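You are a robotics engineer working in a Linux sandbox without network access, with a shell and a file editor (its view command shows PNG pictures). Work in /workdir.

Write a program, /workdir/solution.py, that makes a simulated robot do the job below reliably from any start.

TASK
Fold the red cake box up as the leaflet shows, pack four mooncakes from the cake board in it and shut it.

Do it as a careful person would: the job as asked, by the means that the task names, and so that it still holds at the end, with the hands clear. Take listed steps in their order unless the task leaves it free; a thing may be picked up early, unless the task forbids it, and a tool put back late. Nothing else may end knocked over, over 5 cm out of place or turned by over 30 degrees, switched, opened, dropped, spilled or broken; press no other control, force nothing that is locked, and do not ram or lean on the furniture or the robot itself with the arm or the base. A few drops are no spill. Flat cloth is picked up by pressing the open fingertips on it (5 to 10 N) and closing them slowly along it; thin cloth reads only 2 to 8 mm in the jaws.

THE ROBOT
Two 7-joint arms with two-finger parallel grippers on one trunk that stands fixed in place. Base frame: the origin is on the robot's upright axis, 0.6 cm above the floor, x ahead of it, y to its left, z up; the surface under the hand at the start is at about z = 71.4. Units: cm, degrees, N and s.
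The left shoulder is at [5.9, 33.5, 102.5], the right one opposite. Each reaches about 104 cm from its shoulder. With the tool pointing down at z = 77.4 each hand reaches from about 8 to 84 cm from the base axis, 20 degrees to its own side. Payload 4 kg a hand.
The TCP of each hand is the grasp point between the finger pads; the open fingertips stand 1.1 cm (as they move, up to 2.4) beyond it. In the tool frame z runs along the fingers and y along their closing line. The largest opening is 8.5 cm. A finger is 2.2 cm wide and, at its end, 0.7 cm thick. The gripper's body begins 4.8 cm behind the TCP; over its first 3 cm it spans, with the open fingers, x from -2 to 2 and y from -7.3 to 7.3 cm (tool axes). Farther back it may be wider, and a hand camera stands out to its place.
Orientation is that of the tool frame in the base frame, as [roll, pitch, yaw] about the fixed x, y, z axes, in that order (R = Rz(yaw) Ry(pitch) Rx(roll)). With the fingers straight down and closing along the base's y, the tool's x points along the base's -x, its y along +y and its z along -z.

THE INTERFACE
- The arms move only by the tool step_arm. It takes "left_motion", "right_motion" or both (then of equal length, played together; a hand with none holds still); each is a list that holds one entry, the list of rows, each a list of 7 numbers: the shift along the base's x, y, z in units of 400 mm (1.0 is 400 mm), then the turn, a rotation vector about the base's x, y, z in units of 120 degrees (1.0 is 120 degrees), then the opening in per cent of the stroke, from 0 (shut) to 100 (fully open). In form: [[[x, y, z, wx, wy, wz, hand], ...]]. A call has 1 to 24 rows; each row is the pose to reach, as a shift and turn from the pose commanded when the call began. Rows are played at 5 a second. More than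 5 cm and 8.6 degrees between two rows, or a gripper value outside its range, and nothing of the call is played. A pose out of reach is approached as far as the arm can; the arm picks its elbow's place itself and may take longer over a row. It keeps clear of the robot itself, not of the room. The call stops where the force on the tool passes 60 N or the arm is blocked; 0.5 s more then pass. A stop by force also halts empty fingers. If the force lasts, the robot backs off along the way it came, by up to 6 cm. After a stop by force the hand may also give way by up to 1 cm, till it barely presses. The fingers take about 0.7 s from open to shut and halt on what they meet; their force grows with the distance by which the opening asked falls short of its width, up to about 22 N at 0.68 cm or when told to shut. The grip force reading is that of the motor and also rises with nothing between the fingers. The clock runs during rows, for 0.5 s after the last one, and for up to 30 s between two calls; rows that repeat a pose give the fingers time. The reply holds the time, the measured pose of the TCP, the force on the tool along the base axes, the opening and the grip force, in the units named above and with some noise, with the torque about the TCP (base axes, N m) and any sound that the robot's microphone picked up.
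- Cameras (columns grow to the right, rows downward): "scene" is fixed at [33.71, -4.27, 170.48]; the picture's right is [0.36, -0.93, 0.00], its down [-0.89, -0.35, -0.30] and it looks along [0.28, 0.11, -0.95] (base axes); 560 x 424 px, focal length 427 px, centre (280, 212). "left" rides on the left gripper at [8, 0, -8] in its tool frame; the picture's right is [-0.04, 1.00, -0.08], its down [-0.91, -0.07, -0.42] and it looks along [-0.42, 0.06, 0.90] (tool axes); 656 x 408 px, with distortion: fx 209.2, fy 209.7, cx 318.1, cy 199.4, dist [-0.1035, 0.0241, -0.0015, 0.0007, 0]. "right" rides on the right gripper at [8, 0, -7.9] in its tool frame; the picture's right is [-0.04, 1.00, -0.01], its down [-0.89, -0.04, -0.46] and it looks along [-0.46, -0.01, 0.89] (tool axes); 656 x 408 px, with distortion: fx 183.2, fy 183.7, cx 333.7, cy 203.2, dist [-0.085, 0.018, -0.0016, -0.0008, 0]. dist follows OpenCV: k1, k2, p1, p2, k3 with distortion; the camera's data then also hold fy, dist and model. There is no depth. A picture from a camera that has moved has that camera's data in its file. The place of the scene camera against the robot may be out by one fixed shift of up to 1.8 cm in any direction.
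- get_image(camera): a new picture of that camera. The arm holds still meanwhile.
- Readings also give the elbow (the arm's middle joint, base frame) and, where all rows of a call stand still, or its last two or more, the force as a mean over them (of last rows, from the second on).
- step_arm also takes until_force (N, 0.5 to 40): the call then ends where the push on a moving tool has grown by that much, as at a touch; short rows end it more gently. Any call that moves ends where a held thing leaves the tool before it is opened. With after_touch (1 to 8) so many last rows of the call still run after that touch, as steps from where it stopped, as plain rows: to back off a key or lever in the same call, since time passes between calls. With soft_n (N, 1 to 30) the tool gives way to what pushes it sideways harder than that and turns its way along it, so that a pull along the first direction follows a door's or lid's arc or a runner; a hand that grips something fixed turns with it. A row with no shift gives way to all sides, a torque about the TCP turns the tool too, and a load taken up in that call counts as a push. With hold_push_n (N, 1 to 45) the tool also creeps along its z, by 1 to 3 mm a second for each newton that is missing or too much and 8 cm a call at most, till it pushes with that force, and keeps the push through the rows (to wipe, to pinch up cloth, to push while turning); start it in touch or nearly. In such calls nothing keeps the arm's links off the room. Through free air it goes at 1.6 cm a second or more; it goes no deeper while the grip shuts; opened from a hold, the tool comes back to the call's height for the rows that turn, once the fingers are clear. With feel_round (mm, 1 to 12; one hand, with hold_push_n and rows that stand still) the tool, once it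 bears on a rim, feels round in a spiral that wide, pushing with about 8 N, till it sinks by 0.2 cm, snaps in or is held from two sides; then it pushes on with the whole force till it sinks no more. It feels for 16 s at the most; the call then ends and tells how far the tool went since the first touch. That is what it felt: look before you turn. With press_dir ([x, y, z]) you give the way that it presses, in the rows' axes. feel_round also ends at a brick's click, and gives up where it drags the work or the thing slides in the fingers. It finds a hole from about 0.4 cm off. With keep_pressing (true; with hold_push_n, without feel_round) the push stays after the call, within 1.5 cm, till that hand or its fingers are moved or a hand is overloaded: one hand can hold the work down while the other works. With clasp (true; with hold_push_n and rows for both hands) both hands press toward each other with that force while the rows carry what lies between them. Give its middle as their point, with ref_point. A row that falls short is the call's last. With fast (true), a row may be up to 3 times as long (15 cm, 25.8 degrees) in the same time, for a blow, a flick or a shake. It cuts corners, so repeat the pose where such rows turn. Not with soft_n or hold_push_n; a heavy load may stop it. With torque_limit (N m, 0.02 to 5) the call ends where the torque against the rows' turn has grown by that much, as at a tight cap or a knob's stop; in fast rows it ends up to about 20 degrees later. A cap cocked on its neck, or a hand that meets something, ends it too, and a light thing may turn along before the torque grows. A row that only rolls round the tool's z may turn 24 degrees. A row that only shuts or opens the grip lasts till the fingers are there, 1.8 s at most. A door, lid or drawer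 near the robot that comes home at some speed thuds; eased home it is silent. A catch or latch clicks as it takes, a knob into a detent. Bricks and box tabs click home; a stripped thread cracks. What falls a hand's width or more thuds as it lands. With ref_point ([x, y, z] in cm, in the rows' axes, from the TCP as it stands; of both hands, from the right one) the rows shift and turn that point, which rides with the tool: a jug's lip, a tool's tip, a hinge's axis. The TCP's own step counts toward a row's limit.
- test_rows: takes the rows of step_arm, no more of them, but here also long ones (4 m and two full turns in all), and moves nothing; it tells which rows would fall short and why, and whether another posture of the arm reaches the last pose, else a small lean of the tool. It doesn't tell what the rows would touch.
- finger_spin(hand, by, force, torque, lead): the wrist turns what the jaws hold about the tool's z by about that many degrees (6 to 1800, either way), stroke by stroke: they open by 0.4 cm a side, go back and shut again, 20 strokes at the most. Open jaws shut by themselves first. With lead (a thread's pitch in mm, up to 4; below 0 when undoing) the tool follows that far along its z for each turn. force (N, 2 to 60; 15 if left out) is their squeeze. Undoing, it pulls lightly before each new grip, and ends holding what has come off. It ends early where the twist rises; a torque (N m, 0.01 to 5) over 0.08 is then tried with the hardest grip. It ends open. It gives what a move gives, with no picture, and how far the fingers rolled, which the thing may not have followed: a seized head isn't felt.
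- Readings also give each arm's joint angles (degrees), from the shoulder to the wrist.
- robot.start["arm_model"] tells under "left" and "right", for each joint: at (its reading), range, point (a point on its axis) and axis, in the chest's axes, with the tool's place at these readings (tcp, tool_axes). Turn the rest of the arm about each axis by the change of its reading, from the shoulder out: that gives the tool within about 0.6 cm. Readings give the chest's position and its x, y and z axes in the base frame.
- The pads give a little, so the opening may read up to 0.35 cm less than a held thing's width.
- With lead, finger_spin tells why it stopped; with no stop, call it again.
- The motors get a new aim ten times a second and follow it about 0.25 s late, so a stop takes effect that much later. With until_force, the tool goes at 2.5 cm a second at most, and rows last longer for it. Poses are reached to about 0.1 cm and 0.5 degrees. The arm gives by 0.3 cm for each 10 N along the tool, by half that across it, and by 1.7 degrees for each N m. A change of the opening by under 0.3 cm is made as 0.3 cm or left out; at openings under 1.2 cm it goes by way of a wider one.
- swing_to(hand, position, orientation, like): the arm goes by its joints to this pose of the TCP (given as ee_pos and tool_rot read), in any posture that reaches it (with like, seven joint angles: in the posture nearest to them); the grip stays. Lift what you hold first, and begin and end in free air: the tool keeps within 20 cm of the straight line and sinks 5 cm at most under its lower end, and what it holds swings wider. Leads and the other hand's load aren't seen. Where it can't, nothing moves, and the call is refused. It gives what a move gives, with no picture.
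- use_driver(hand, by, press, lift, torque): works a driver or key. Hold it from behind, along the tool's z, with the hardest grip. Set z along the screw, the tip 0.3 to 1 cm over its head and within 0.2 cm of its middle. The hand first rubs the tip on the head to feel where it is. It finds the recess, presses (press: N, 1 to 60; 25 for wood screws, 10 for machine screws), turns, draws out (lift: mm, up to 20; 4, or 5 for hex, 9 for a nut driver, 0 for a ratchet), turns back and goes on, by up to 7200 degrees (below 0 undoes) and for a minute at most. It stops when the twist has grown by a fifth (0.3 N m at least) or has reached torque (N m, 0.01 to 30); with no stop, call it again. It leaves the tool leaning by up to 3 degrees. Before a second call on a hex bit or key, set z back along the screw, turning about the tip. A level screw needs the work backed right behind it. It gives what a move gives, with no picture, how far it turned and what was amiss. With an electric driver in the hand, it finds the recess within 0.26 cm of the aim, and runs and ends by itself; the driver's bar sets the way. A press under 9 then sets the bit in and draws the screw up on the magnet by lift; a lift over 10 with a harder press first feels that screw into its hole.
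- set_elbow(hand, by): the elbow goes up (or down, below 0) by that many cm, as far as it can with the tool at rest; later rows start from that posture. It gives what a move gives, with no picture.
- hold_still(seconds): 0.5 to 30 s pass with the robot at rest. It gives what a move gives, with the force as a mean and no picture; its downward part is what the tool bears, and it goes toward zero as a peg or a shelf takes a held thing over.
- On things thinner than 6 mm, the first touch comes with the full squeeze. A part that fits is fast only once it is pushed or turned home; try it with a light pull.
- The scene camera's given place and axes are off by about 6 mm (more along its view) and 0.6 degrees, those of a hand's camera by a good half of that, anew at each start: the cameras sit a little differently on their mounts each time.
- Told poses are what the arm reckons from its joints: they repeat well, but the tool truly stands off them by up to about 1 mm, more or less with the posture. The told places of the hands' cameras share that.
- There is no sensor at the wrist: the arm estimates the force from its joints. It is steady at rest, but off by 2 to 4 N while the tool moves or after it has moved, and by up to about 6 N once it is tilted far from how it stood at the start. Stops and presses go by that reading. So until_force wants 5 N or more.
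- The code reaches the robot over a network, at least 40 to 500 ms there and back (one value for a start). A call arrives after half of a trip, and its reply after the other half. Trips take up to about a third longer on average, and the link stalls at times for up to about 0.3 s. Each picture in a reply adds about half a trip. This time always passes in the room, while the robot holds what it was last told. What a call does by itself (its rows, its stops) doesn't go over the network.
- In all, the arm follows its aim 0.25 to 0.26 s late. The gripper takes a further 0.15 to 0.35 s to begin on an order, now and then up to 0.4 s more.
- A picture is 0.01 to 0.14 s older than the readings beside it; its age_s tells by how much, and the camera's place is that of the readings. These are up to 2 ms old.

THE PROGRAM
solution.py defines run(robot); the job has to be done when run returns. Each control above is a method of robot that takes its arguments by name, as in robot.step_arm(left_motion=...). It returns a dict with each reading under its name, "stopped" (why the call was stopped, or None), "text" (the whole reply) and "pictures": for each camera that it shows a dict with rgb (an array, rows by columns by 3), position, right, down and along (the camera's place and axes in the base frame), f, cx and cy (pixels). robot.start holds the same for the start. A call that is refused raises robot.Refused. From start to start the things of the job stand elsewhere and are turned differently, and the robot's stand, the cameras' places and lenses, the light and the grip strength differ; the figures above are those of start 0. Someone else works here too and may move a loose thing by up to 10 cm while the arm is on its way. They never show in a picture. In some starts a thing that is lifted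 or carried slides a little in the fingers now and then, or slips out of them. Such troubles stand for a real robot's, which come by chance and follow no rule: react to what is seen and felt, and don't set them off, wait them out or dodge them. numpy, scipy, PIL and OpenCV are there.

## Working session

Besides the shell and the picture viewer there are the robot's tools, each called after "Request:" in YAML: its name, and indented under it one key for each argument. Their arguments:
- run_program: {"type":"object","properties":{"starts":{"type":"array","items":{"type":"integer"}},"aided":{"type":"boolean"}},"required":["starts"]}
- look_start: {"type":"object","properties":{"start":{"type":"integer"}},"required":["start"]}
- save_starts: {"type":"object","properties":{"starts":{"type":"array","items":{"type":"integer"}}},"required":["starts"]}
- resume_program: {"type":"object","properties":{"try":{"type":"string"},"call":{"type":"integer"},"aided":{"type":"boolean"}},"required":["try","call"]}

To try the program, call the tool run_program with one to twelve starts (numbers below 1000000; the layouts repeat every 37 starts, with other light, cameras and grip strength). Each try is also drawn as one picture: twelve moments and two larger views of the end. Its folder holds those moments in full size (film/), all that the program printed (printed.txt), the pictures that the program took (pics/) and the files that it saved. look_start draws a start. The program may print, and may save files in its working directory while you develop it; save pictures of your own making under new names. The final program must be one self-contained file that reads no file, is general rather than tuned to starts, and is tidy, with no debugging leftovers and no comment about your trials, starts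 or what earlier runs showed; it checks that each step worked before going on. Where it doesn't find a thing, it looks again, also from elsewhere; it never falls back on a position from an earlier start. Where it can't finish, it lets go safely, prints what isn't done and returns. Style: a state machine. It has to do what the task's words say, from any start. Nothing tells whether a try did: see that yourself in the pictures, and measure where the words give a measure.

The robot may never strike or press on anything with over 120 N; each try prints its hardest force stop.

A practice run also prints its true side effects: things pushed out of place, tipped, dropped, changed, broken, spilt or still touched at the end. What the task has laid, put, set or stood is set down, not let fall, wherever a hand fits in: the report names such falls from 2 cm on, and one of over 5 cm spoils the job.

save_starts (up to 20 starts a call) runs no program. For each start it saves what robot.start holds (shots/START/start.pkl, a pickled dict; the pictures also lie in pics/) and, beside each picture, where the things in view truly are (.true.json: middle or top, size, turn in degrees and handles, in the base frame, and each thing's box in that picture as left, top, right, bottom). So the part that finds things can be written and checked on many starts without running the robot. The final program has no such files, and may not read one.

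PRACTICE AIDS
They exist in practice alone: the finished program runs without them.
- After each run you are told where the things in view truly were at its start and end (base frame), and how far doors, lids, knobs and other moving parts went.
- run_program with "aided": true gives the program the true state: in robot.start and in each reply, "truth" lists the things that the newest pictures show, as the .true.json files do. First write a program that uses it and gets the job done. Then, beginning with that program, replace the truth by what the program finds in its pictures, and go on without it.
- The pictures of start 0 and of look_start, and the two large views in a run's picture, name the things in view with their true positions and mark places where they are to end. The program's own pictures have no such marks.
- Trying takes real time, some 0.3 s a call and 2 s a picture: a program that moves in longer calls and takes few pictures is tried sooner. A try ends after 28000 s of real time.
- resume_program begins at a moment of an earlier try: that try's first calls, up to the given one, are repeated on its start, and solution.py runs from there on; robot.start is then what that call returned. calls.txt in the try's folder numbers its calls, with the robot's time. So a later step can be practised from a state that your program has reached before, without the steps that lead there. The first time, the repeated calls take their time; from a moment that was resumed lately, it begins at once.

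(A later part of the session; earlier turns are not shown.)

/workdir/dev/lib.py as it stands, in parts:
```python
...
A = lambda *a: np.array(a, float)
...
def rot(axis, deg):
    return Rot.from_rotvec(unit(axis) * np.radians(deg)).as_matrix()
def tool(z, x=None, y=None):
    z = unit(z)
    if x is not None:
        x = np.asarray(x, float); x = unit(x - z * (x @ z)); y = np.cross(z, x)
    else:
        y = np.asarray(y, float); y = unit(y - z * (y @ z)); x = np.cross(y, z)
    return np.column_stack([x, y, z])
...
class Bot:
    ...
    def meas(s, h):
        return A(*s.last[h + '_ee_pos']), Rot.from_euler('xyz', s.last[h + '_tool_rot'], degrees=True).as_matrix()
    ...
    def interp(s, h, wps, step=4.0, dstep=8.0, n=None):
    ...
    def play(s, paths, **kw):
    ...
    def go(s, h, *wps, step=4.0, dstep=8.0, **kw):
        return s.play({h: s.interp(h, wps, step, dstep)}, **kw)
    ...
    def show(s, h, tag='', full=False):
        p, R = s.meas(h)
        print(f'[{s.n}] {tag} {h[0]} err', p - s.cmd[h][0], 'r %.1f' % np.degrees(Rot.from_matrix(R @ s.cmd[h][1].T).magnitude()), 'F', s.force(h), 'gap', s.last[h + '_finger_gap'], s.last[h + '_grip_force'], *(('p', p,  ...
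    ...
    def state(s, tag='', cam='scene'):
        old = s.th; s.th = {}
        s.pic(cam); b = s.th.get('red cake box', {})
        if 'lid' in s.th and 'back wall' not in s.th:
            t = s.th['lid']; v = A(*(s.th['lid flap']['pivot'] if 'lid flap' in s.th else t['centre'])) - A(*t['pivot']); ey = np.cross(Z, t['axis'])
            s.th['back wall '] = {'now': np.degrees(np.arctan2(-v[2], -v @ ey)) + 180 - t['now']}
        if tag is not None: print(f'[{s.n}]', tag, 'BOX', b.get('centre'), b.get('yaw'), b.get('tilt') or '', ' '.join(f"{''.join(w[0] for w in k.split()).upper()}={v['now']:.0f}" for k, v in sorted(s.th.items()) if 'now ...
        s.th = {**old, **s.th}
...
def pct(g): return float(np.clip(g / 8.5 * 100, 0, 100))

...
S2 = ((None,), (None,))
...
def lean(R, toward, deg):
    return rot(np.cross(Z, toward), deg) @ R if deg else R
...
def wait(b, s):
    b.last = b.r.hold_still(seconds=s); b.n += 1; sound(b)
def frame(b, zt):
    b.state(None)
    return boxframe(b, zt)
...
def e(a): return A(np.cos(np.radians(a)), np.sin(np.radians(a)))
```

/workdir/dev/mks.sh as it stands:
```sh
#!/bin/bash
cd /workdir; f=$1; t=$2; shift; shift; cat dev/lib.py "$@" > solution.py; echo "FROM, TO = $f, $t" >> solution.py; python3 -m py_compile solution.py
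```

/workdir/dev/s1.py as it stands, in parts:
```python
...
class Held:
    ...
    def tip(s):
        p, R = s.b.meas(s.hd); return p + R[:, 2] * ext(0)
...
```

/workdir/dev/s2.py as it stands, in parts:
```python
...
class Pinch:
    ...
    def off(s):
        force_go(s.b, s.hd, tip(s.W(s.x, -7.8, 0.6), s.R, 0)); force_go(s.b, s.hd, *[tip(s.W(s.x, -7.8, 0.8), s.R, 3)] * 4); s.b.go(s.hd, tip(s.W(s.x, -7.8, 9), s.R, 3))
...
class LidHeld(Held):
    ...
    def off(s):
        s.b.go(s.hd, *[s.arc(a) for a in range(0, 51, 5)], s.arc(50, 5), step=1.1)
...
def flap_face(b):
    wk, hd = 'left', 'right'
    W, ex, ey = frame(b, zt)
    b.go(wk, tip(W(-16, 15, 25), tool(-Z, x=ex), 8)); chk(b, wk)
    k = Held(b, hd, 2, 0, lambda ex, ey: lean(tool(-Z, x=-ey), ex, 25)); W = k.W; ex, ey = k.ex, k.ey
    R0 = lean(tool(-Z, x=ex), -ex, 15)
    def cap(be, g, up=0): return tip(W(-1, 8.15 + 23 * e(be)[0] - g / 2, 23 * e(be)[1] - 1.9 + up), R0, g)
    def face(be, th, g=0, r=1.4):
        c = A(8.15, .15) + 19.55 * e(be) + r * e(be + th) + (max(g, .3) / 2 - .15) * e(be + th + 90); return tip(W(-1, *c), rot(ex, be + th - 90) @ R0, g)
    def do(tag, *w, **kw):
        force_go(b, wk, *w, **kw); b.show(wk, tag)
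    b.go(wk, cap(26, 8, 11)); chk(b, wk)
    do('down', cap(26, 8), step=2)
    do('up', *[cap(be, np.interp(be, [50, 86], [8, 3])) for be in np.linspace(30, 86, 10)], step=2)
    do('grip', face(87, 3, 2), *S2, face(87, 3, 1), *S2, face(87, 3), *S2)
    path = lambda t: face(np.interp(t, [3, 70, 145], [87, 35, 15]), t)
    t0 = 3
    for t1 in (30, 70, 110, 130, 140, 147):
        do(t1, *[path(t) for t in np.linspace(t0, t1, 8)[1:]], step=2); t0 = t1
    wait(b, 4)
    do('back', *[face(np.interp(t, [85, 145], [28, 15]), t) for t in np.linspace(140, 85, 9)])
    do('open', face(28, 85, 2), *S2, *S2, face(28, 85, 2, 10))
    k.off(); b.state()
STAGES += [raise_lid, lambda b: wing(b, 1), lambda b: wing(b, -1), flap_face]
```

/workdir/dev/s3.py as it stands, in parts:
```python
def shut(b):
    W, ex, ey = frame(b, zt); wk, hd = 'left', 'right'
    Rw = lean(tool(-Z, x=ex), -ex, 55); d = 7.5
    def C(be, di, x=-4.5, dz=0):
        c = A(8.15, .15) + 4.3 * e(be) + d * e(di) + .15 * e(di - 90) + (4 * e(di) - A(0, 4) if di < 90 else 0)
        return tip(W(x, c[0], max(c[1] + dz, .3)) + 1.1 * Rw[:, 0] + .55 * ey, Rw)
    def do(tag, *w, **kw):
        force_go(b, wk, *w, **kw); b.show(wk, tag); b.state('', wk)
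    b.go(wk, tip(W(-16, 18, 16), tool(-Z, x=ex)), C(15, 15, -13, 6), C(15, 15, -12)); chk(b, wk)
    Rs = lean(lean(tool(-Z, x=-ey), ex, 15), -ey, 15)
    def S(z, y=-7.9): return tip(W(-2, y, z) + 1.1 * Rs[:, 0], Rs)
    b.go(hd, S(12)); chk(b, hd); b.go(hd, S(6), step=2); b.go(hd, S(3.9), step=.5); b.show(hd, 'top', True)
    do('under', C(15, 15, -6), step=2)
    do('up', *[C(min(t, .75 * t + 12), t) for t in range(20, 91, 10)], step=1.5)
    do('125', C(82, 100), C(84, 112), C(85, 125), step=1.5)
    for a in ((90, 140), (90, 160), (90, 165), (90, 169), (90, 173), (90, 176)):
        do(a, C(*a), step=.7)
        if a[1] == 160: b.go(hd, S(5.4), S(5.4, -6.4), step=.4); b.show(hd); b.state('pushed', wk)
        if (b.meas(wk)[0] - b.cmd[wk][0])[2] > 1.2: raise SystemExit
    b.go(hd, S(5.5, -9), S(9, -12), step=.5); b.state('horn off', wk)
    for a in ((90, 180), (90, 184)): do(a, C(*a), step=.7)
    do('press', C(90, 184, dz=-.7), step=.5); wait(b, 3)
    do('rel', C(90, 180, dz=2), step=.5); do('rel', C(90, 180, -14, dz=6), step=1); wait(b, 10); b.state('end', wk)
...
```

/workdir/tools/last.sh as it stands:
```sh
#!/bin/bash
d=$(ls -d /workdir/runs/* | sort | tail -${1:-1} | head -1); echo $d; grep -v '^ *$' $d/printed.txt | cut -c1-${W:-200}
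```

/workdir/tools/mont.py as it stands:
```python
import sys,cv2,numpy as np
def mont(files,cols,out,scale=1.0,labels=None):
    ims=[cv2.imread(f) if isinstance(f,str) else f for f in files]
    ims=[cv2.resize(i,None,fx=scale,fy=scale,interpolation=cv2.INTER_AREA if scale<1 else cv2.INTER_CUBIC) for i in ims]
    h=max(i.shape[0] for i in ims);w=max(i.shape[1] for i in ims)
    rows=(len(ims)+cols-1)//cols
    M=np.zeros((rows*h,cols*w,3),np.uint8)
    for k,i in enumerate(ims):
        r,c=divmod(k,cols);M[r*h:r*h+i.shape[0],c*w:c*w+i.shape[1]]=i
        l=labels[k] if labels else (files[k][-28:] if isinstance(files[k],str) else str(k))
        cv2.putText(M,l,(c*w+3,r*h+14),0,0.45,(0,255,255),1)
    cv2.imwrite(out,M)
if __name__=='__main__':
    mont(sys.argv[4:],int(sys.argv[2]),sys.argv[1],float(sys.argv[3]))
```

Request:
resume_program:
  try: "040_start33"
  call: 281
  aided: true

```text
start 33: the program ran to its end; ended at 790 s after 50 calls; force stops 0; side effects: none; picture: runs/041_start33/film.png
truly, at the start (base frame, cm): red cake box middle [48.4, 5.7, 71.7], turned -88.0 degrees; mooncake middle [49.7, -16.3, 74.1], turned 116.0 degrees; red cake box inside top [48.5, 5.7, 71.8], turned -88.0 degrees; mooncake middle [58.5, -15.6, 74.1], turned -158.0 degrees; mooncake middle [49.7, -29.2, 74.1], turned 38.0 degrees; mooncake middle [56.2, -25.2, 74.1], turned -35.0 degrees; red cake box left side middle [48.1, 15.5, 71.7], turned to 0.0 degrees (shut 90.0, open 0.0); red cake box left front ear middle [37.6, 15.2, 71.7], turned to -0.0 degrees (shut 90.0, open 0.0); red cake box front wall middle [38.0, 5.4, 71.7], turned to -0.0 degrees (shut 90.0, open 0.0); cake board middle [53.7, -22.5, 72.1], turned 101.0 degrees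; red cake box wall top middle [35.6, 5.3, 71.7], turned to -0.0 degrees (shut 90.0, open 0.0); red cake box inner wall middle [33.1, 5.3, 71.7], turned to 0.0 degrees (shut 90.0, open 0.0); red cake box left back ear middle [58.4, 15.7, 71.7], turned to 0.0 degrees (shut 90.0, open 0.0); red cake box back wall middle [58.7, 6.0, 71.7], turned to -0.0 degrees (shut 90.0, open 0.0); red cake box right side middle [48.6, -4.1, 71.7], turned to 0.0 degrees (shut 90.0, open 0.0); red cake box right front ear middle [38.1, -4.4, 71.7], turned to -0.0 degrees (shut 90.0, open 0.0)
truly, at the end (base frame, cm): red cake box middle [41.6, 2.8, 71.7], turned -70.0 degrees; mooncake middle [49.7, -16.3, 74.1], turned 116.0 degrees; red cake box inside top [41.7, 2.9, 71.8], turned -70.0 degrees; mooncake middle [58.5, -15.6, 74.1], turned -158.0 degrees; mooncake middle [49.7, -29.2, 74.1], turned 38.0 degrees; mooncake middle [56.2, -25.2, 74.1], turned -35.0 degrees; red cake box lid middle [49.3, 5.7, 82.4], turned to 55.7 degrees (shut 90.0, open 0.0); red cake box left lid wing middle [45.4, 11.8, 82.1], turned to 93.9 degrees (shut 90.0, open 0.0); red cake box wall top middle [34.2, 0.1, 76.0], turned to 86.2 degrees (shut 90.0, open 0.0); red cake box left side middle [38.9, 10.0, 73.8], turned to 90.7 degrees (shut 90.0, open 0.0); red cake box inner wall middle [34.5, 0.3, 73.9], turned to 92.8 degrees (shut 90.0, open 0.0); red cake box front wall middle [33.9, 0.0, 73.8], turned to 89.3 degrees (shut 90.0, open 0.0); red cake box lid flap middle [45.5, 4.3, 89.2], turned to 83.7 degrees (shut 90.0, open 0.0); red cake box left back ear middle [47.2, 10.4, 73.8], turned to 88.5 degrees (shut 90.0, open 0.0); red cake box back wall middle [50.4, 6.1, 73.4], turned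 to 53.0 degrees (shut 90.0, open 0.0); red cake box right lid wing middle [50.2, -1.6, 82.1], turned to 93.4 degrees (shut 90.0, open 0.0)
truly, parts that move: red cake box left side turns from 90 (shut) to 0 (open) degrees: 0 at the start, 0 to 90.7 on the way, 90.7 at the end; red cake box left front ear turns from 90 (shut) to 0 (open) degrees: -0 at the start, -0 to 89.6 on the way, 89.6 at the end; red cake box front wall turns from 90 (shut) to 0 (open) degrees: -0 at the start, -0 to 90.4 on the way, 89.3 at the end; red cake box wall top turns from 90 (shut) to 0 (open) degrees: -0 at the start, -0 to 86.3 on the way, 86.2 at the end; red cake box inner wall turns from 90 (shut) to 0 (open) degrees: 0 at the start, 0 to 92.8 on the way, 92.8 at the end; red cake box left back ear turns from 90 (shut) to 0 (open) degrees: 0 at the start, 0 to 90.3 on the way, 88.5 at the end; red cake box back wall turns from 90 (shut) to 0 (open) degrees: -0 at the start, -0 to 90.6 on the way, 53 at the end; red cake box right side turns from 90 (shut) to 0 (open) degrees: 0 at the start, 0 to 91.6 on the way, 91.6 at the end
```

```bash
cd /workdir && tools/last.sh
```

```text
/workdir/runs/041_start33
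[50.38 11.55 78.43]
[1] start BOX [49.5, 5.4, 71.7] -89.0  BW=90 FW=89 IW=93 LBE=90 LFE=90 LLW=94 LS=91 L=90 LF=90 WT=86
[4] (1, 1) BOX [49.1, 5.4, 71.7] -89.0  BW=86 LBE=89 L=86
[6] (1, 2) BOX [49.0, 5.4, 71.7] -88.0  BW=85 L=79 LF=84
[8] (1, 3) BOX [48.6, 5.4, 71.7] -87.0  BW=84 L=73
[10] (1, 4) BOX [48.4, 5.4, 71.7] -87.0  BW=82 L=66
[12] (1, 5.5) BOX [47.3, 5.1, 71.7] -84.0  BW=69 LBE=88 L=61
[14] (1, 7) BOX [46.7, 5.0, 71.7] -82.0  BW=58 L=60 RLW=93
[16] down BOX [43.2, 3.8, 71.7] -74.0  BW=61 L=64
[16]  l err [ 0.02  0.   -0.01] r 0.0 F [-1.5 -0.7  2.8] gap 0.0 74.6
[20] (2, 1) BOX [42.3, 3.2, 71.7] -72.0  BW=60 L=61
[22] (2, 2) BOX [42.0, 3.1, 71.7] -71.0  BW=55 L=57
[24] (2, 3) BOX [42.0, 3.1, 71.7] -71.0  BW=53 L=56
[26] (2, 4) BOX [42.0, 3.1, 71.7] -71.0  
[28] (2, 5.5) BOX [42.0, 3.1, 71.7] -71.0  
[30] (2, 7) BOX [42.0, 3.1, 71.7] -71.0  
[32] down BOX [41.9, 3.0, 71.7] -71.0  RBE=89
[32]  l err [-0.01  0.02 -0.02] r 0.0 F [-0.8  0.9  2.1] gap 0.0 74.8
[40] (6, 1) BOX [41.6, 2.8, 71.7] -70.0  
[42] (6, 2) BOX [41.6, 2.8, 71.7] -70.0  
[44] (6, 3) BOX [41.6, 2.8, 71.7] -70.0  
[46] (6, 4) BOX [41.6, 2.8, 71.7] -70.0  
[48] (6, 5.5) BOX [41.6, 2.8, 71.7] -70.0  
[50] (6, 7) BOX [41.6, 2.8, 71.7] -70.0  
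```

```bash
cd /workdir && python3 - <<'E'
s=open('dev/s2.py').read()
a=s.index("    path = lambda t: face("); c=s.index("    k.off(); b.state()\n")
s=s[:a]+"""    path = lambda t: face(np.interp(t, [3, 70, 145], [87, 35, 25]), t)
    do(92, *[path(t) for t in np.linspace(3, 92, 16)[1:]], step=2); b.show(wk, full=True)
    do('back', *[face(34, t) for t in np.linspace(85, 52, 5)])
    do('open', face(34, 52, 2), *S2, *S2, face(34, 52, 2, 10), tip(W(-18, 5, 20), tool(-Z, x=ex)))
"""+s[c:]
open('dev/s2.py','w').write(s)
s=open('dev/s3.py').read()
a=s.index("    for a in ((90, 140)"); c=s.index("STAGES")
s=s[:a]+"""    do(152, C(90, 140), C(90, 152), step=.7)
    Rv = lean(lean(tool(-Z, x=-ey), ex, 15), -ey, 5)
    def T(al, ph, r=2.5):
        c = A(8.15, 4.45) + 15.3 * e(180 - al) + r * e(180 + ph) + .15 * e(90 + ph); return tip(W(-2, *c) + 1.1 * Rv[:, 0], Rv)
    b.go(hd, S(5.4), S(6.5, -9.5), step=.5); b.state('left alone', wk)
    b.go(hd, T(28, 20, 6), T(28, 0, 4), T(28, 0)); b.state('above', wk)
    b.go(hd, *[T(28, t) for t in range(10, 71, 10)], step=.5); b.show(hd); b.state('folded', wk)
    for al, ph in ((22, 77), (16, 83), (12, 88)):
        b.play({wk: b.interp(wk, [C(90, 180 - al)], n=4), hd: b.interp(hd, [T(al, ph)], n=4)}); b.show(wk); b.state(al, wk)
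    do(174, C(90, 174), step=.4)
    if (b.meas(wk)[0] - b.cmd[wk][0])[2] > .6: raise SystemExit
    b.go(hd, S(5.5, -9), S(9, -12), step=.5); b.state('horn off', wk)
    for a in ((90, 180), (92, 183)): do(a, C(*a), step=.7)
    for dz in (.7, 1.5, 3): do('rel', C(92, 183, dz=dz), step=.5)
    do('rel', C(90, 180, -4.5, dz=10), step=1); wait(b, 20); b.state('end', wk)
def cakes(b):
    W, ex, ey = frame(b, zt); h = 'right'
    R = rot(Z, -45) @ tool(-Z, x=-ey)
    for c, (x, y), lo in zip(([49.7, -16.3], [58.5, -15.6], [49.7, -29.2], [56.2, -25.2]), ((-3.1, 3.3), (3.1, 3.3), (-3.1, -2.9), (3.1, -2.9)), (4.7, 4.6, 4.5, 4.4)):
        p = A(*c, 72.7 + .5)
        b.go(h, tip(p + 10 * Z, R, 6), tip(p + 3 * Z, R, 6)); b.go(h, tip(p, R, 6), step=1)
        for g in np.arange(5.0 if lo > 4.65 else 4.8, lo - .01, -.05 if lo > 4.55 else -.1):
            b.go(h, (None, None, pct(g + .5)), (None, None, pct(g)), *S2); print('  g %.2f' % g, b.last[h + '_finger_gap'], b.last[h + '_grip_force'])
        b.go(h, tip(p + 7 * Z, R, g), step=1.5); b.show(h, 'lifted')
        b.go(h, tip(W(x, y, 8), R, g), step=2.5); b.go(h, tip(W(x, y, .8), R, g), step=1); b.show(h, 'down')
        b.go(h, (None, None, pct(5.5)), *S2, tip(W(x, y, 10), R, 5.5), step=2); b.state('', h); print([k['centre'] for k in b.cakes])
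"""+"STAGES += [cakes, shut]\n"
s=s.replace("Rs = lean(lean(tool(-Z, x=-ey), ex, 15), -ey, 15)","Rs = lean(lean(tool(-Z, x=-ey), ex, 15), -ey, 20)").replace("S(3.9)","S(3.8)")
open('dev/s3.py','w').write(s)
E
dev/mks.sh 9 11 dev/s1.py dev/s2.py dev/s3.py
```

```text
(no output)
```

Request:
resume_program:
  try: "035_start33"
  call: 231
  aided: true

```text
start 33: the program ran to its end; ended at 529 s after 70 calls; force stops 0; side effects: none; picture: runs/042_start33/film.png
truly, at the start (base frame, cm): red cake box middle [48.4, 5.7, 71.7], turned -88.0 degrees; mooncake middle [49.7, -16.3, 74.1], turned 116.0 degrees; red cake box inside top [48.5, 5.7, 71.8], turned -88.0 degrees; mooncake middle [58.5, -15.6, 74.1], turned -158.0 degrees; mooncake middle [49.7, -29.2, 74.1], turned 38.0 degrees; mooncake middle [56.2, -25.2, 74.1], turned -35.0 degrees; red cake box left side middle [48.1, 15.5, 71.7], turned to 0.0 degrees (shut 90.0, open 0.0); red cake box left front ear middle [37.6, 15.2, 71.7], turned to -0.0 degrees (shut 90.0, open 0.0); red cake box front wall middle [38.0, 5.4, 71.7], turned to -0.0 degrees (shut 90.0, open 0.0); cake board middle [53.7, -22.5, 72.1], turned 101.0 degrees; red cake box wall top middle [35.6, 5.3, 71.7], turned to -0.0 degrees (shut 90.0, open 0.0); red cake box inner wall middle [33.1, 5.3, 71.7], turned to 0.0 degrees (shut 90.0, open 0.0); red cake box left back ear middle [58.4, 15.7, 71.7], turned to 0.0 degrees (shut 90.0, open 0.0); red cake box back wall middle [58.7, 6.0, 71.7], turned to -0.0 degrees (shut 90.0, open 0.0); red cake box right side middle [48.6, -4.1, 71.7], turned to 0.0 degrees (shut 90.0, open 0.0); red cake box right front ear middle [38.1, -4.4, 71.7], turned to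 -0.0 degrees (shut 90.0, open 0.0)
truly, at the end (base frame, cm): red cake box middle [49.2, 5.8, 71.7], turned -88.0 degrees; mooncake middle [52.5, 9.1, 73.2], turned 116.0 degrees; red cake box inside top [49.3, 5.8, 71.8], turned -88.0 degrees; mooncake middle [52.7, 2.9, 73.2], turned -158.0 degrees; mooncake middle [46.2, 8.8, 73.2], turned 37.0 degrees; mooncake middle [46.5, 2.7, 73.2], turned -34.0 degrees; red cake box lid flap middle [74.0, 6.6, 84.2], turned to 44.9 degrees (shut 90.0, open 0.0); red cake box wall top middle [41.3, 5.5, 76.0], turned to 86.3 degrees (shut 90.0, open 0.0); red cake box right side middle [49.4, -1.8, 73.8], turned to 91.7 degrees (shut 90.0, open 0.0); red cake box inner wall middle [41.7, 5.5, 73.9], turned to 92.7 degrees (shut 90.0, open 0.0); red cake box front wall middle [41.0, 5.5, 73.8], turned to 89.3 degrees (shut 90.0, open 0.0); red cake box left lid wing middle [66.4, 13.4, 79.8], turned to 94.0 degrees (shut 90.0, open 0.0); red cake box lid middle [67.3, 6.4, 78.3], turned to -0.5 degrees (shut 90.0, open 0.0); red cake box right back ear middle [57.1, 0.9, 73.7], turned to 90.7 degrees (shut 90.0, open 0.0); red cake box left side middle [48.9, 13.4, 73.8], turned to 90.7 degrees (shut 90.0, open 0.0); red cake box right lid wing middle [66.8, -0.8, 79.8], turned to 93.4 degrees (shut 90.0, open 0.0)
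truly, parts that move: red cake box left side turns from 90 (shut) to 0 (open) degrees: 0 at the start, 0 to 90.7 on the way, 90.7 at the end; red cake box left front ear turns from 90 (shut) to 0 (open) degrees: -0 at the start, -0 to -0 on the way, -0 at the end; red cake box front wall turns from 90 (shut) to 0 (open) degrees: -0 at the start, -0 to 89.3 on the way, 89.3 at the end; red cake box wall top turns from 90 (shut) to 0 (open) degrees: -0 at the start, -0 to 86.4 on the way, 86.3 at the end; red cake box inner wall turns from 90 (shut) to 0 (open) degrees: 0 at the start, 0 to 92.7 on the way, 92.7 at the end; red cake box left back ear turns from 90 (shut) to 0 (open) degrees: 0 at the start, 0 to 89.9 on the way, 89.9 at the end; red cake box back wall turns from 90 (shut) to 0 (open) degrees: -0 at the start, -0 to 80.2 on the way, 34.1 at the end; red cake box right side turns from 90 (shut) to 0 (open) degrees: 0 at the start, 0 to 91.8 on the way, 91.7 at the end
```

```bash
cd /workdir && tools/last.sh; d=$(ls -d runs/* | tail -1); python3 tools/mont.py v/a.png 4 0.55 $(ls $d/pics/*left.png | tail -16 | sed -n '1p;3p;4p;7p;9p;11p;14p;16p')
```

```text
/workdir/runs/042_start33
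=== stage 9 after call 0
[8] down l err [ 0.07 -0.    0.1 ] r 0.2 F [ 0.  -0.5  2.5] gap 8.03 0.1
[9] up l err [0.03 0.02 0.06] r 0.2 F [-1.4  0.   0. ] gap 2.95 0.1
[10] grip l err [ 0.02 -0.    0.01] r 0.2 F [-2.9  1.6  2.2] gap 0.29 89.6
[11] 92 l err [ 0.04 -0.09  0.18] r 0.7 F [-3.7 -1.4  2.9] gap 0.29 89.5
[11]  l err [ 0.04 -0.09  0.18] r 0.7 F [-3.7 -1.4  2.9] gap 0.29 89.5 p [72.25  8.63 85.29] q [ 11  46 -14  89  31  11  48] el [35.9, 27.88, 131.71]
[12] back l err [-0.06 -0.01  0.02] r 0.3 F [-2.9 -2.6  1.2] gap 0.29 90.3
[13] open l err [ 19.18 -16.    -3.76] r 15.5 F [-1.5 -1.5  1.4] gap 2.02 0.1
[15]  BOX [49.2, 5.8, 71.7] -88.0  BW=34 FW=89 IW=93 LBE=90 LLW=94 LS=91 LF=45 RBE=91 RS=92 WT=86
=== stage 10 after call 15
  g 5.00 5.0 0.0
  g 4.95 4.93 0.1
  g 4.90 4.93 0.6
  g 4.85 4.9 0.1
  g 4.80 4.79 0.3
  g 4.75 4.79 0.1
  g 4.70 4.75 1.0
[26] lifted r err [ 0.03 -0.08  0.07] r 0.0 F [-0.5  0.  -2.1] gap 4.75 1.1
[28] down r err [ 0.08 -0.09  0.06] r 0.2 F [-0.2  0.5  0.4] gap 4.75 1.0
[30]  BOX [49.2, 5.8, 71.7] -88.0  BW=34
[[52.5, 9.1, 73.2], [58.5, -15.6, 74.1], [49.7, -29.2, 74.1], [56.2, -25.2, 74.1]]
  g 4.80 4.79 0.1
  g 4.75 4.79 0.5
  g 4.70 4.75 2.2
  g 4.65 4.72 2.7
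  g 4.60 4.72 5.0
[38] lifted r err [ 0.12 -0.06  0.07] r 0.0 F [-0.5  2.6 -1.4] gap 4.72 5.0
[40] down r err [ 0.02 -0.03  0.  ] r 0.2 F [-1.   0.8 -0.4] gap 4.72 4.7
[42]  BOX [49.2, 5.8, 71.7] -88.0  
[[52.5, 9.1, 73.2], [52.7, 2.9, 73.2], [49.7, -29.2, 74.1], [56.2, -25.2, 74.1]]
  g 4.80 4.82 0.1
  g 4.70 4.72 0.7
  g 4.60 4.68 1.3
  g 4.50 4.61 6.8
[49] lifted r err [ 0.02 -0.05  0.11] r 0.2 F [-0.8  0.7 -2.8] gap 4.61 6.8
[51] down r err [ 0.05 -0.02  0.03] r 0.2 F [ 0.4 -1.2 -1.3] gap 4.61 6.8
[53]  BOX [49.2, 5.8, 71.7] -88.0  RLW=93
[[52.5, 9.1, 73.2], [52.7, 2.9, 73.2], [46.2, 8.8, 73.2], [56.2, -25.2, 74.1]]
  g 4.80 4.82 0.7
  g 4.70 4.72 3.2
  g 4.60 4.68 4.0
  call 59 stopped: stopped in row 2 (right hand): the held thing left the tool; the commanded pose is now the measured one
  g 4.50 4.57 0.2
  g 4.40 4.61 10.5
[61] lifted r err [-0.05  0.03  0.05] r 0.1 F [-0.8 -0.2 -2.1] gap 4.61 10.3
[63] down r err [ 0.02 -0.05  0.02] r 0.2 F [ 0.6  1.  -1. ] gap 4.61 10.5
[65]  BOX [49.2, 5.8, 71.7] -88.0  
[[52.5, 9.1, 73.2], [52.7, 2.9, 73.2], [46.2, 8.8, 73.2], [46.5, 2.7, 73.2]]
=== stage 11 after call 65
[67] NOT REACHED l err [  1.13 -11.02  15.94] r 40.1 F [-0.2 -1.4  2.8] gap 0.0 76.4 p [73.86  8.87 90.01] q [ 13  76 -29   1  13 102  71] el [45.88, 24.62, 112.7]
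['left hand out of reach, approached as far as the arm can: row 1 (row 1: joint 4 at its end (1 is at the shoulder); short by 3.1 cm and 0.0 degrees)', "left joints allow a turn about the tool's z of:
{'stopped': None, 'text': 'every row is in reach', 'every row is in reach': ''}
{'stopped': None, 'text': 'every row is in reach', 'every row is in reach': ''}
{'stopped': None, 'text': 'every row is in reach', 'every row is in reach': ''}
[67] other r err [ 0.01  0.03 -0.02] r 0.2 F [-0.3 -0.1 -1.8] gap 5.51 0.0 p [46.53  2.67 83.48] q [ 24  48 -32  82  27  58  76] el [34.5, -21.12, 131.1]ls: cannot access 'runs/042_start33/pics/*left.png': No such file or directory
Traceback (most recent call last):
  File "/workdir/tools/mont.py", line 14, in <module>
    mont(sys.argv[4:],int(sys.argv[2]),sys.argv[1],float(sys.argv[3]))
    ~~~~^^^^^^^^^^^^^^^^^^^^^^^^^^^^^^^^^^^^^^^^^^^^^^^^^^^^^^^^^^^^^^
  File "/workdir/tools/mont.py", line 5, in mont
    h=max(i.shape[0] for i in ims);w=max(i.shape[1] for i in ims)
ValueError: max() iterable argument is empty
```

View /workdir/v/a.png

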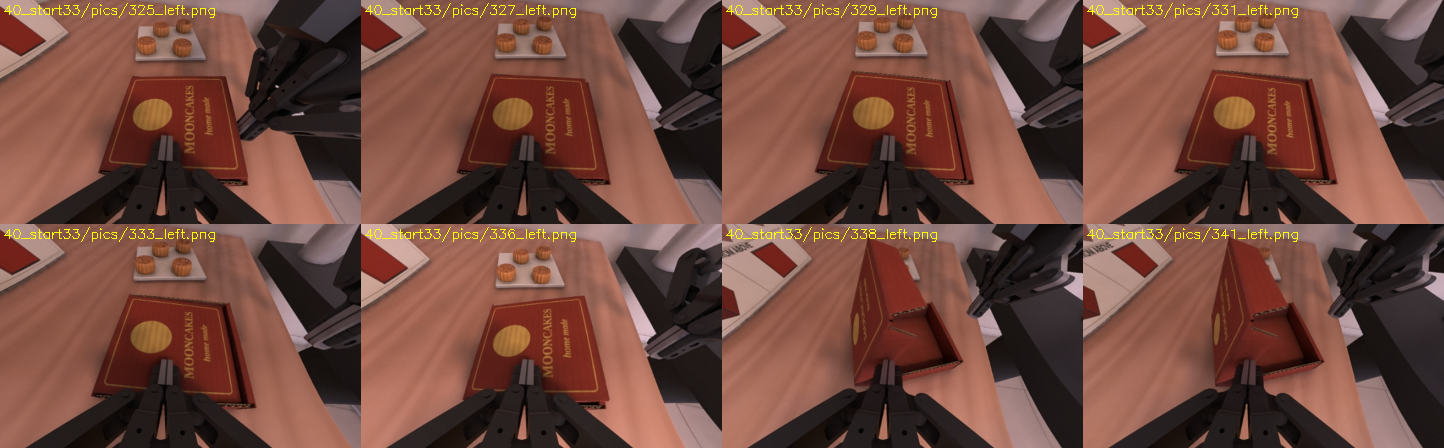

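```bash
cd /workdir && ls . dev tools runs | head -120 && cat dev/lib.py && cat dev/mks.sh
```

```text
.:
__pycache__
dev
pics
runs
shots
solution.py
start0
tools
v

dev:
e1.py
e10.py
e11.py
e12.py
e13.py
e14.py
e15.py
e16.py
e2.py
e3.py
e4.py
e40.py
e5.py
e6.py
e7.py
e8.py
e9.py
lib.py
mk.sh
mks.sh
s1.py
s2.py
s2_old.py
s3.py

runs:
003_start0
004_start33
005_start33
006_start33
007_start33
008_start33
009_start7
010_start33
011_start33
012_start33
013_start33
014_start33
015_start33
016_start33
017_start33
018_start33
019_start33
020_start33
021_start33
022_start33
023_start33
024_start33
025_start25
025_start3
025_start35
025_start6
026_start35
027_start35
028_start33
029_start33
030_start33
031_start33
032_start33
033_start33
034_start33
035_start33
036_start33
037_start33
038_start33
039_start33
040_start33
041_start33
042_start33

tools:
cam.py
last.sh
mont.py
truth.py
import numpy as np, cv2, time, pickle, os, sys
from scipy.spatial.transform import Rotation as Rot
np.set_printoptions(precision=2, suppress=True, linewidth=200)
A = lambda *a: np.array(a, float)
def unit(v):
    v = np.asarray(v, float); return v / np.linalg.norm(v)
def rot(axis, deg):
    return Rot.from_rotvec(unit(axis) * np.radians(deg)).as_matrix()
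def tool(z, x=None, y=None):
    z = unit(z)
    if x is not None:
        x = np.asarray(x, float); x = unit(x - z * (x @ z)); y = np.cross(z, x)
    else:
        y = np.asarray(y, float); y = unit(y - z * (y @ z)); x = np.cross(y, z)
    return np.column_stack([x, y, z])
X, Y, Z = np.eye(3)
class Bot:
    def __init__(s, robot):
        s.r = robot; s.last = robot.start; s.cmd = {}; s.n = 0
        for h in ('left', 'right'):
            s.cmd[h] = [*s.meas(h), min(100, s.last[h + '_finger_gap'] / 8.5 * 100)]
            if s.cmd[h][2] < 6: s.cmd[h][2] = 0
        s.th = {}; s.shown = {}
        s.take(robot.start)
    def take(s, rep):
        if rep.get('truth'):
            t = rep['truth']
            if isinstance(t, dict):
                t = t.get('things', t)
            s.cakes = []
            for k in t:
                if k['name'] == 'mooncake': s.cakes.append(k)
                else: s.th[k['name'].replace('red cake box ', '')] = k
    def meas(s, h):
        return A(*s.last[h + '_ee_pos']), Rot.from_euler('xyz', s.last[h + '_tool_rot'], degrees=True).as_matrix()
    def force(s, h): return A(*s.last[h + '_contact_force'])
    def sync(s, h): s.cmd[h][:2] = s.meas(h)
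    def pic(s, cam):
        rep = s.r.get_image(camera=cam); s.n += 1; s.take(rep)
        return rep['pictures'][cam]
    def interp(s, h, wps, step=4.0, dstep=8.0, n=None):
        p, R, g = s.cmd[h]; out = []
        for w in wps:
            q = p if w[0] is None else np.asarray(w[0], float)
            S = R if len(w) < 2 or w[1] is None else w[1]
            gg = g if len(w) < 3 or w[2] is None else w[2]
            rv = Rot.from_matrix(S @ R.T).as_rotvec()
            k = n or max(1, int(np.ceil(max(np.linalg.norm(q - p) / step, np.degrees(np.linalg.norm(rv)) / dstep) - 1e-6)))
            for i in range(1, k + 1):
                out.append((p + (q - p) * i / k, Rot.from_rotvec(rv * i / k).as_matrix() @ R, gg))
            p, R, g = q, S, gg
        return out
    def play(s, paths, **kw):
        n = max(len(v) for v in paths.values())
        paths = {h: v + [v[-1]] * (n - len(v)) for h, v in paths.items()}
        for i in range(0, n, 24):
            args = {}
            for h, v in paths.items():
                p, R, g = s.cmd[h]
                args[h + '_motion'] = [[[*((q - p) / 40).tolist(), *(np.degrees(Rot.from_matrix(S @ R.T).as_rotvec()) / 120).tolist(), float(gg)] for q, S, gg in v[i:i + 24]]]
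            s.last = s.r.step_arm(**args, **kw); s.n += 1; s.take(s.last); sound(s)
            for h, v in paths.items():
                s.cmd[h] = list(v[i:i + 24][-1])
                if s.last['stopped'] or 'hold_push_n' in kw or 'soft_n' in kw: s.sync(h)
            if s.last['stopped']:
                print('  call', s.n, 'stopped:', s.last['stopped']); return False
        return True
    def go(s, h, *wps, step=4.0, dstep=8.0, **kw):
        return s.play({h: s.interp(h, wps, step, dstep)}, **kw)
    def swing(s, h, p, R, like=None):
        kw = {} if like is None else {'like': [float(a) for a in like]}
        s.last = s.r.swing_to(hand=h, position=[float(a) for a in p], orientation=Rot.from_matrix(R).as_euler('xyz', degrees=True).tolist(), **kw); s.n += 1
        s.sync(h)
    def show(s, h, tag='', full=False):
        p, R = s.meas(h)
        print(f'[{s.n}] {tag} {h[0]} err', p - s.cmd[h][0], 'r %.1f' % np.degrees(Rot.from_matrix(R @ s.cmd[h][1].T).magnitude()), 'F', s.force(h), 'gap', s.last[h + '_finger_gap'], s.last[h + '_grip_force'], *(('p', p, 'q', np.round(s.last[h + '_joint angles']).astype(int), 'el', s.last[h + '_elbow']) if full else ()))
    def box(s):
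        b = s.th['red cake box']
        yaw = b['yaw']
        if 'left side' in s.th and 'right side' in s.th:
            v = A(*s.th['right side']['pivot']) - A(*s.th['left side']['pivot']); yaw = np.degrees(np.arctan2(v[1], v[0]))
        return A(*b['centre']), rot(Z, yaw)
    def state(s, tag='', cam='scene'):
        old = s.th; s.th = {}
        s.pic(cam); b = s.th.get('red cake box', {})
        if 'lid' in s.th and 'back wall' not in s.th:
            t = s.th['lid']; v = A(*(s.th['lid flap']['pivot'] if 'lid flap' in s.th else t['centre'])) - A(*t['pivot']); ey = np.cross(Z, t['axis'])
            s.th['back wall '] = {'now': np.degrees(np.arctan2(-v[2], -v @ ey)) + 180 - t['now']}
        if tag is not None: print(f'[{s.n}]', tag, 'BOX', b.get('centre'), b.get('yaw'), b.get('tilt') or '', ' '.join(f"{''.join(w[0] for w in k.split()).upper()}={v['now']:.0f}" for k, v in sorted(s.th.items()) if 'now' in v and abs(v['now'] - s.shown.get(k, 0)) > 0.6 and not s.shown.update({k: v['now']})))
        s.th = {**old, **s.th}
def ext(g):
    return 1.13 + np.sqrt(5.749 ** 2 - (g / 2 - 0.55) ** 2) - 4.4
def pct(g): return float(np.clip(g / 8.5 * 100, 0, 100))

def run(robot):
    try:
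        main(robot)
    except SystemExit:
        pass
    finally:
        print(' ' * 3000)
PIV = {'left side': (-7.65, 0), 'right side': (7.65, 0), 'front wall': (0, -8.15), 'back wall': (0, 8.15)}
def boxframe(b, zt):
    m = [(0, 0)]; w = [b.th['red cake box']['centre'][:2]]
    for k, v in PIV.items():
        if k in b.th: m.append(v); w.append(b.th[k]['pivot'][:2])
    m = np.array(m, float); w = np.array(w); mc = m - m.mean(0); wc = w - w.mean(0)
    a = np.arctan2((mc[:, 0] * wc[:, 1] - mc[:, 1] * wc[:, 0]).sum(), (mc * wc).sum())
    RB = rot(Z, np.degrees(a)); o = A(*w.mean(0), zt) - RB @ A(*m.mean(0), 0)
    return (lambda x, y, z: o + RB @ A(x, y, z)), RB[:, 0], RB[:, 1]
S2 = ((None,), (None,))
OTHER = {'left': 'right', 'right': 'left'}
def tip(p, R, g=0.0):
    return (np.asarray(p, float) - R[:, 2] * ext(g), R, pct(g))
def lean(R, toward, deg):
    return rot(np.cross(Z, toward), deg) @ R if deg else R
def chk(b, h, tol=0.5):
    p, R = b.meas(h)
    if np.linalg.norm(p - b.cmd[h][0]) > tol or Rot.from_matrix(R @ b.cmd[h][1].T).magnitude() > 0.04 or b.last['stopped']:
        b.show(h, 'NOT REACHED', True); print([l for l in b.last['text'].split('\n') if not l.startswith(('left_', 'right_', 'chest', 'time'))])
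        for dz in (0, 2, -2):
            r = b.r.test_rows(**{h + '_motion': [[[0, 0, dz / 40, 0, 0, 0, b.cmd[h][2]]]]}); print({k: v for k, v in r.items() if k not in ('pictures', 'truth')})
        b.show(OTHER[h], 'other', True)
        raise SystemExit
def elbow(b, h, by=20):
    b.last = b.r.set_elbow(hand=h, by=by); b.n += 1
def sound(b):
    t = [l for l in b.last['text'].split('\n') if 'sound' in l or 'click' in l or 'hear' in l]
    if t: print('   SOUND', t)
def wait(b, s):
    b.last = b.r.hold_still(seconds=s); b.n += 1; sound(b)
def frame(b, zt):
    b.state(None)
    return boxframe(b, zt)
def hold(b, hd, p, R, up=3):
    q, S, g = b.cmd[hd]
    if q[2] < p[2] + 3: b.go(hd, (q + (1.6 + up) * Z,), step=1)
    b.go(hd, tip(p + up * Z, R)); chk(b, hd)
    b.go(hd, tip(p + 1 * Z, R), tip(p - 1.3 * Z, R), step=0.6)
def e(a): return A(np.cos(np.radians(a)), np.sin(np.radians(a)))
#!/bin/bash
cd /workdir; f=$1; t=$2; shift; shift; cat dev/lib.py "$@" > solution.py; echo "FROM, TO = $f, $t" >> solution.py; python3 -m py_compile solution.py
```

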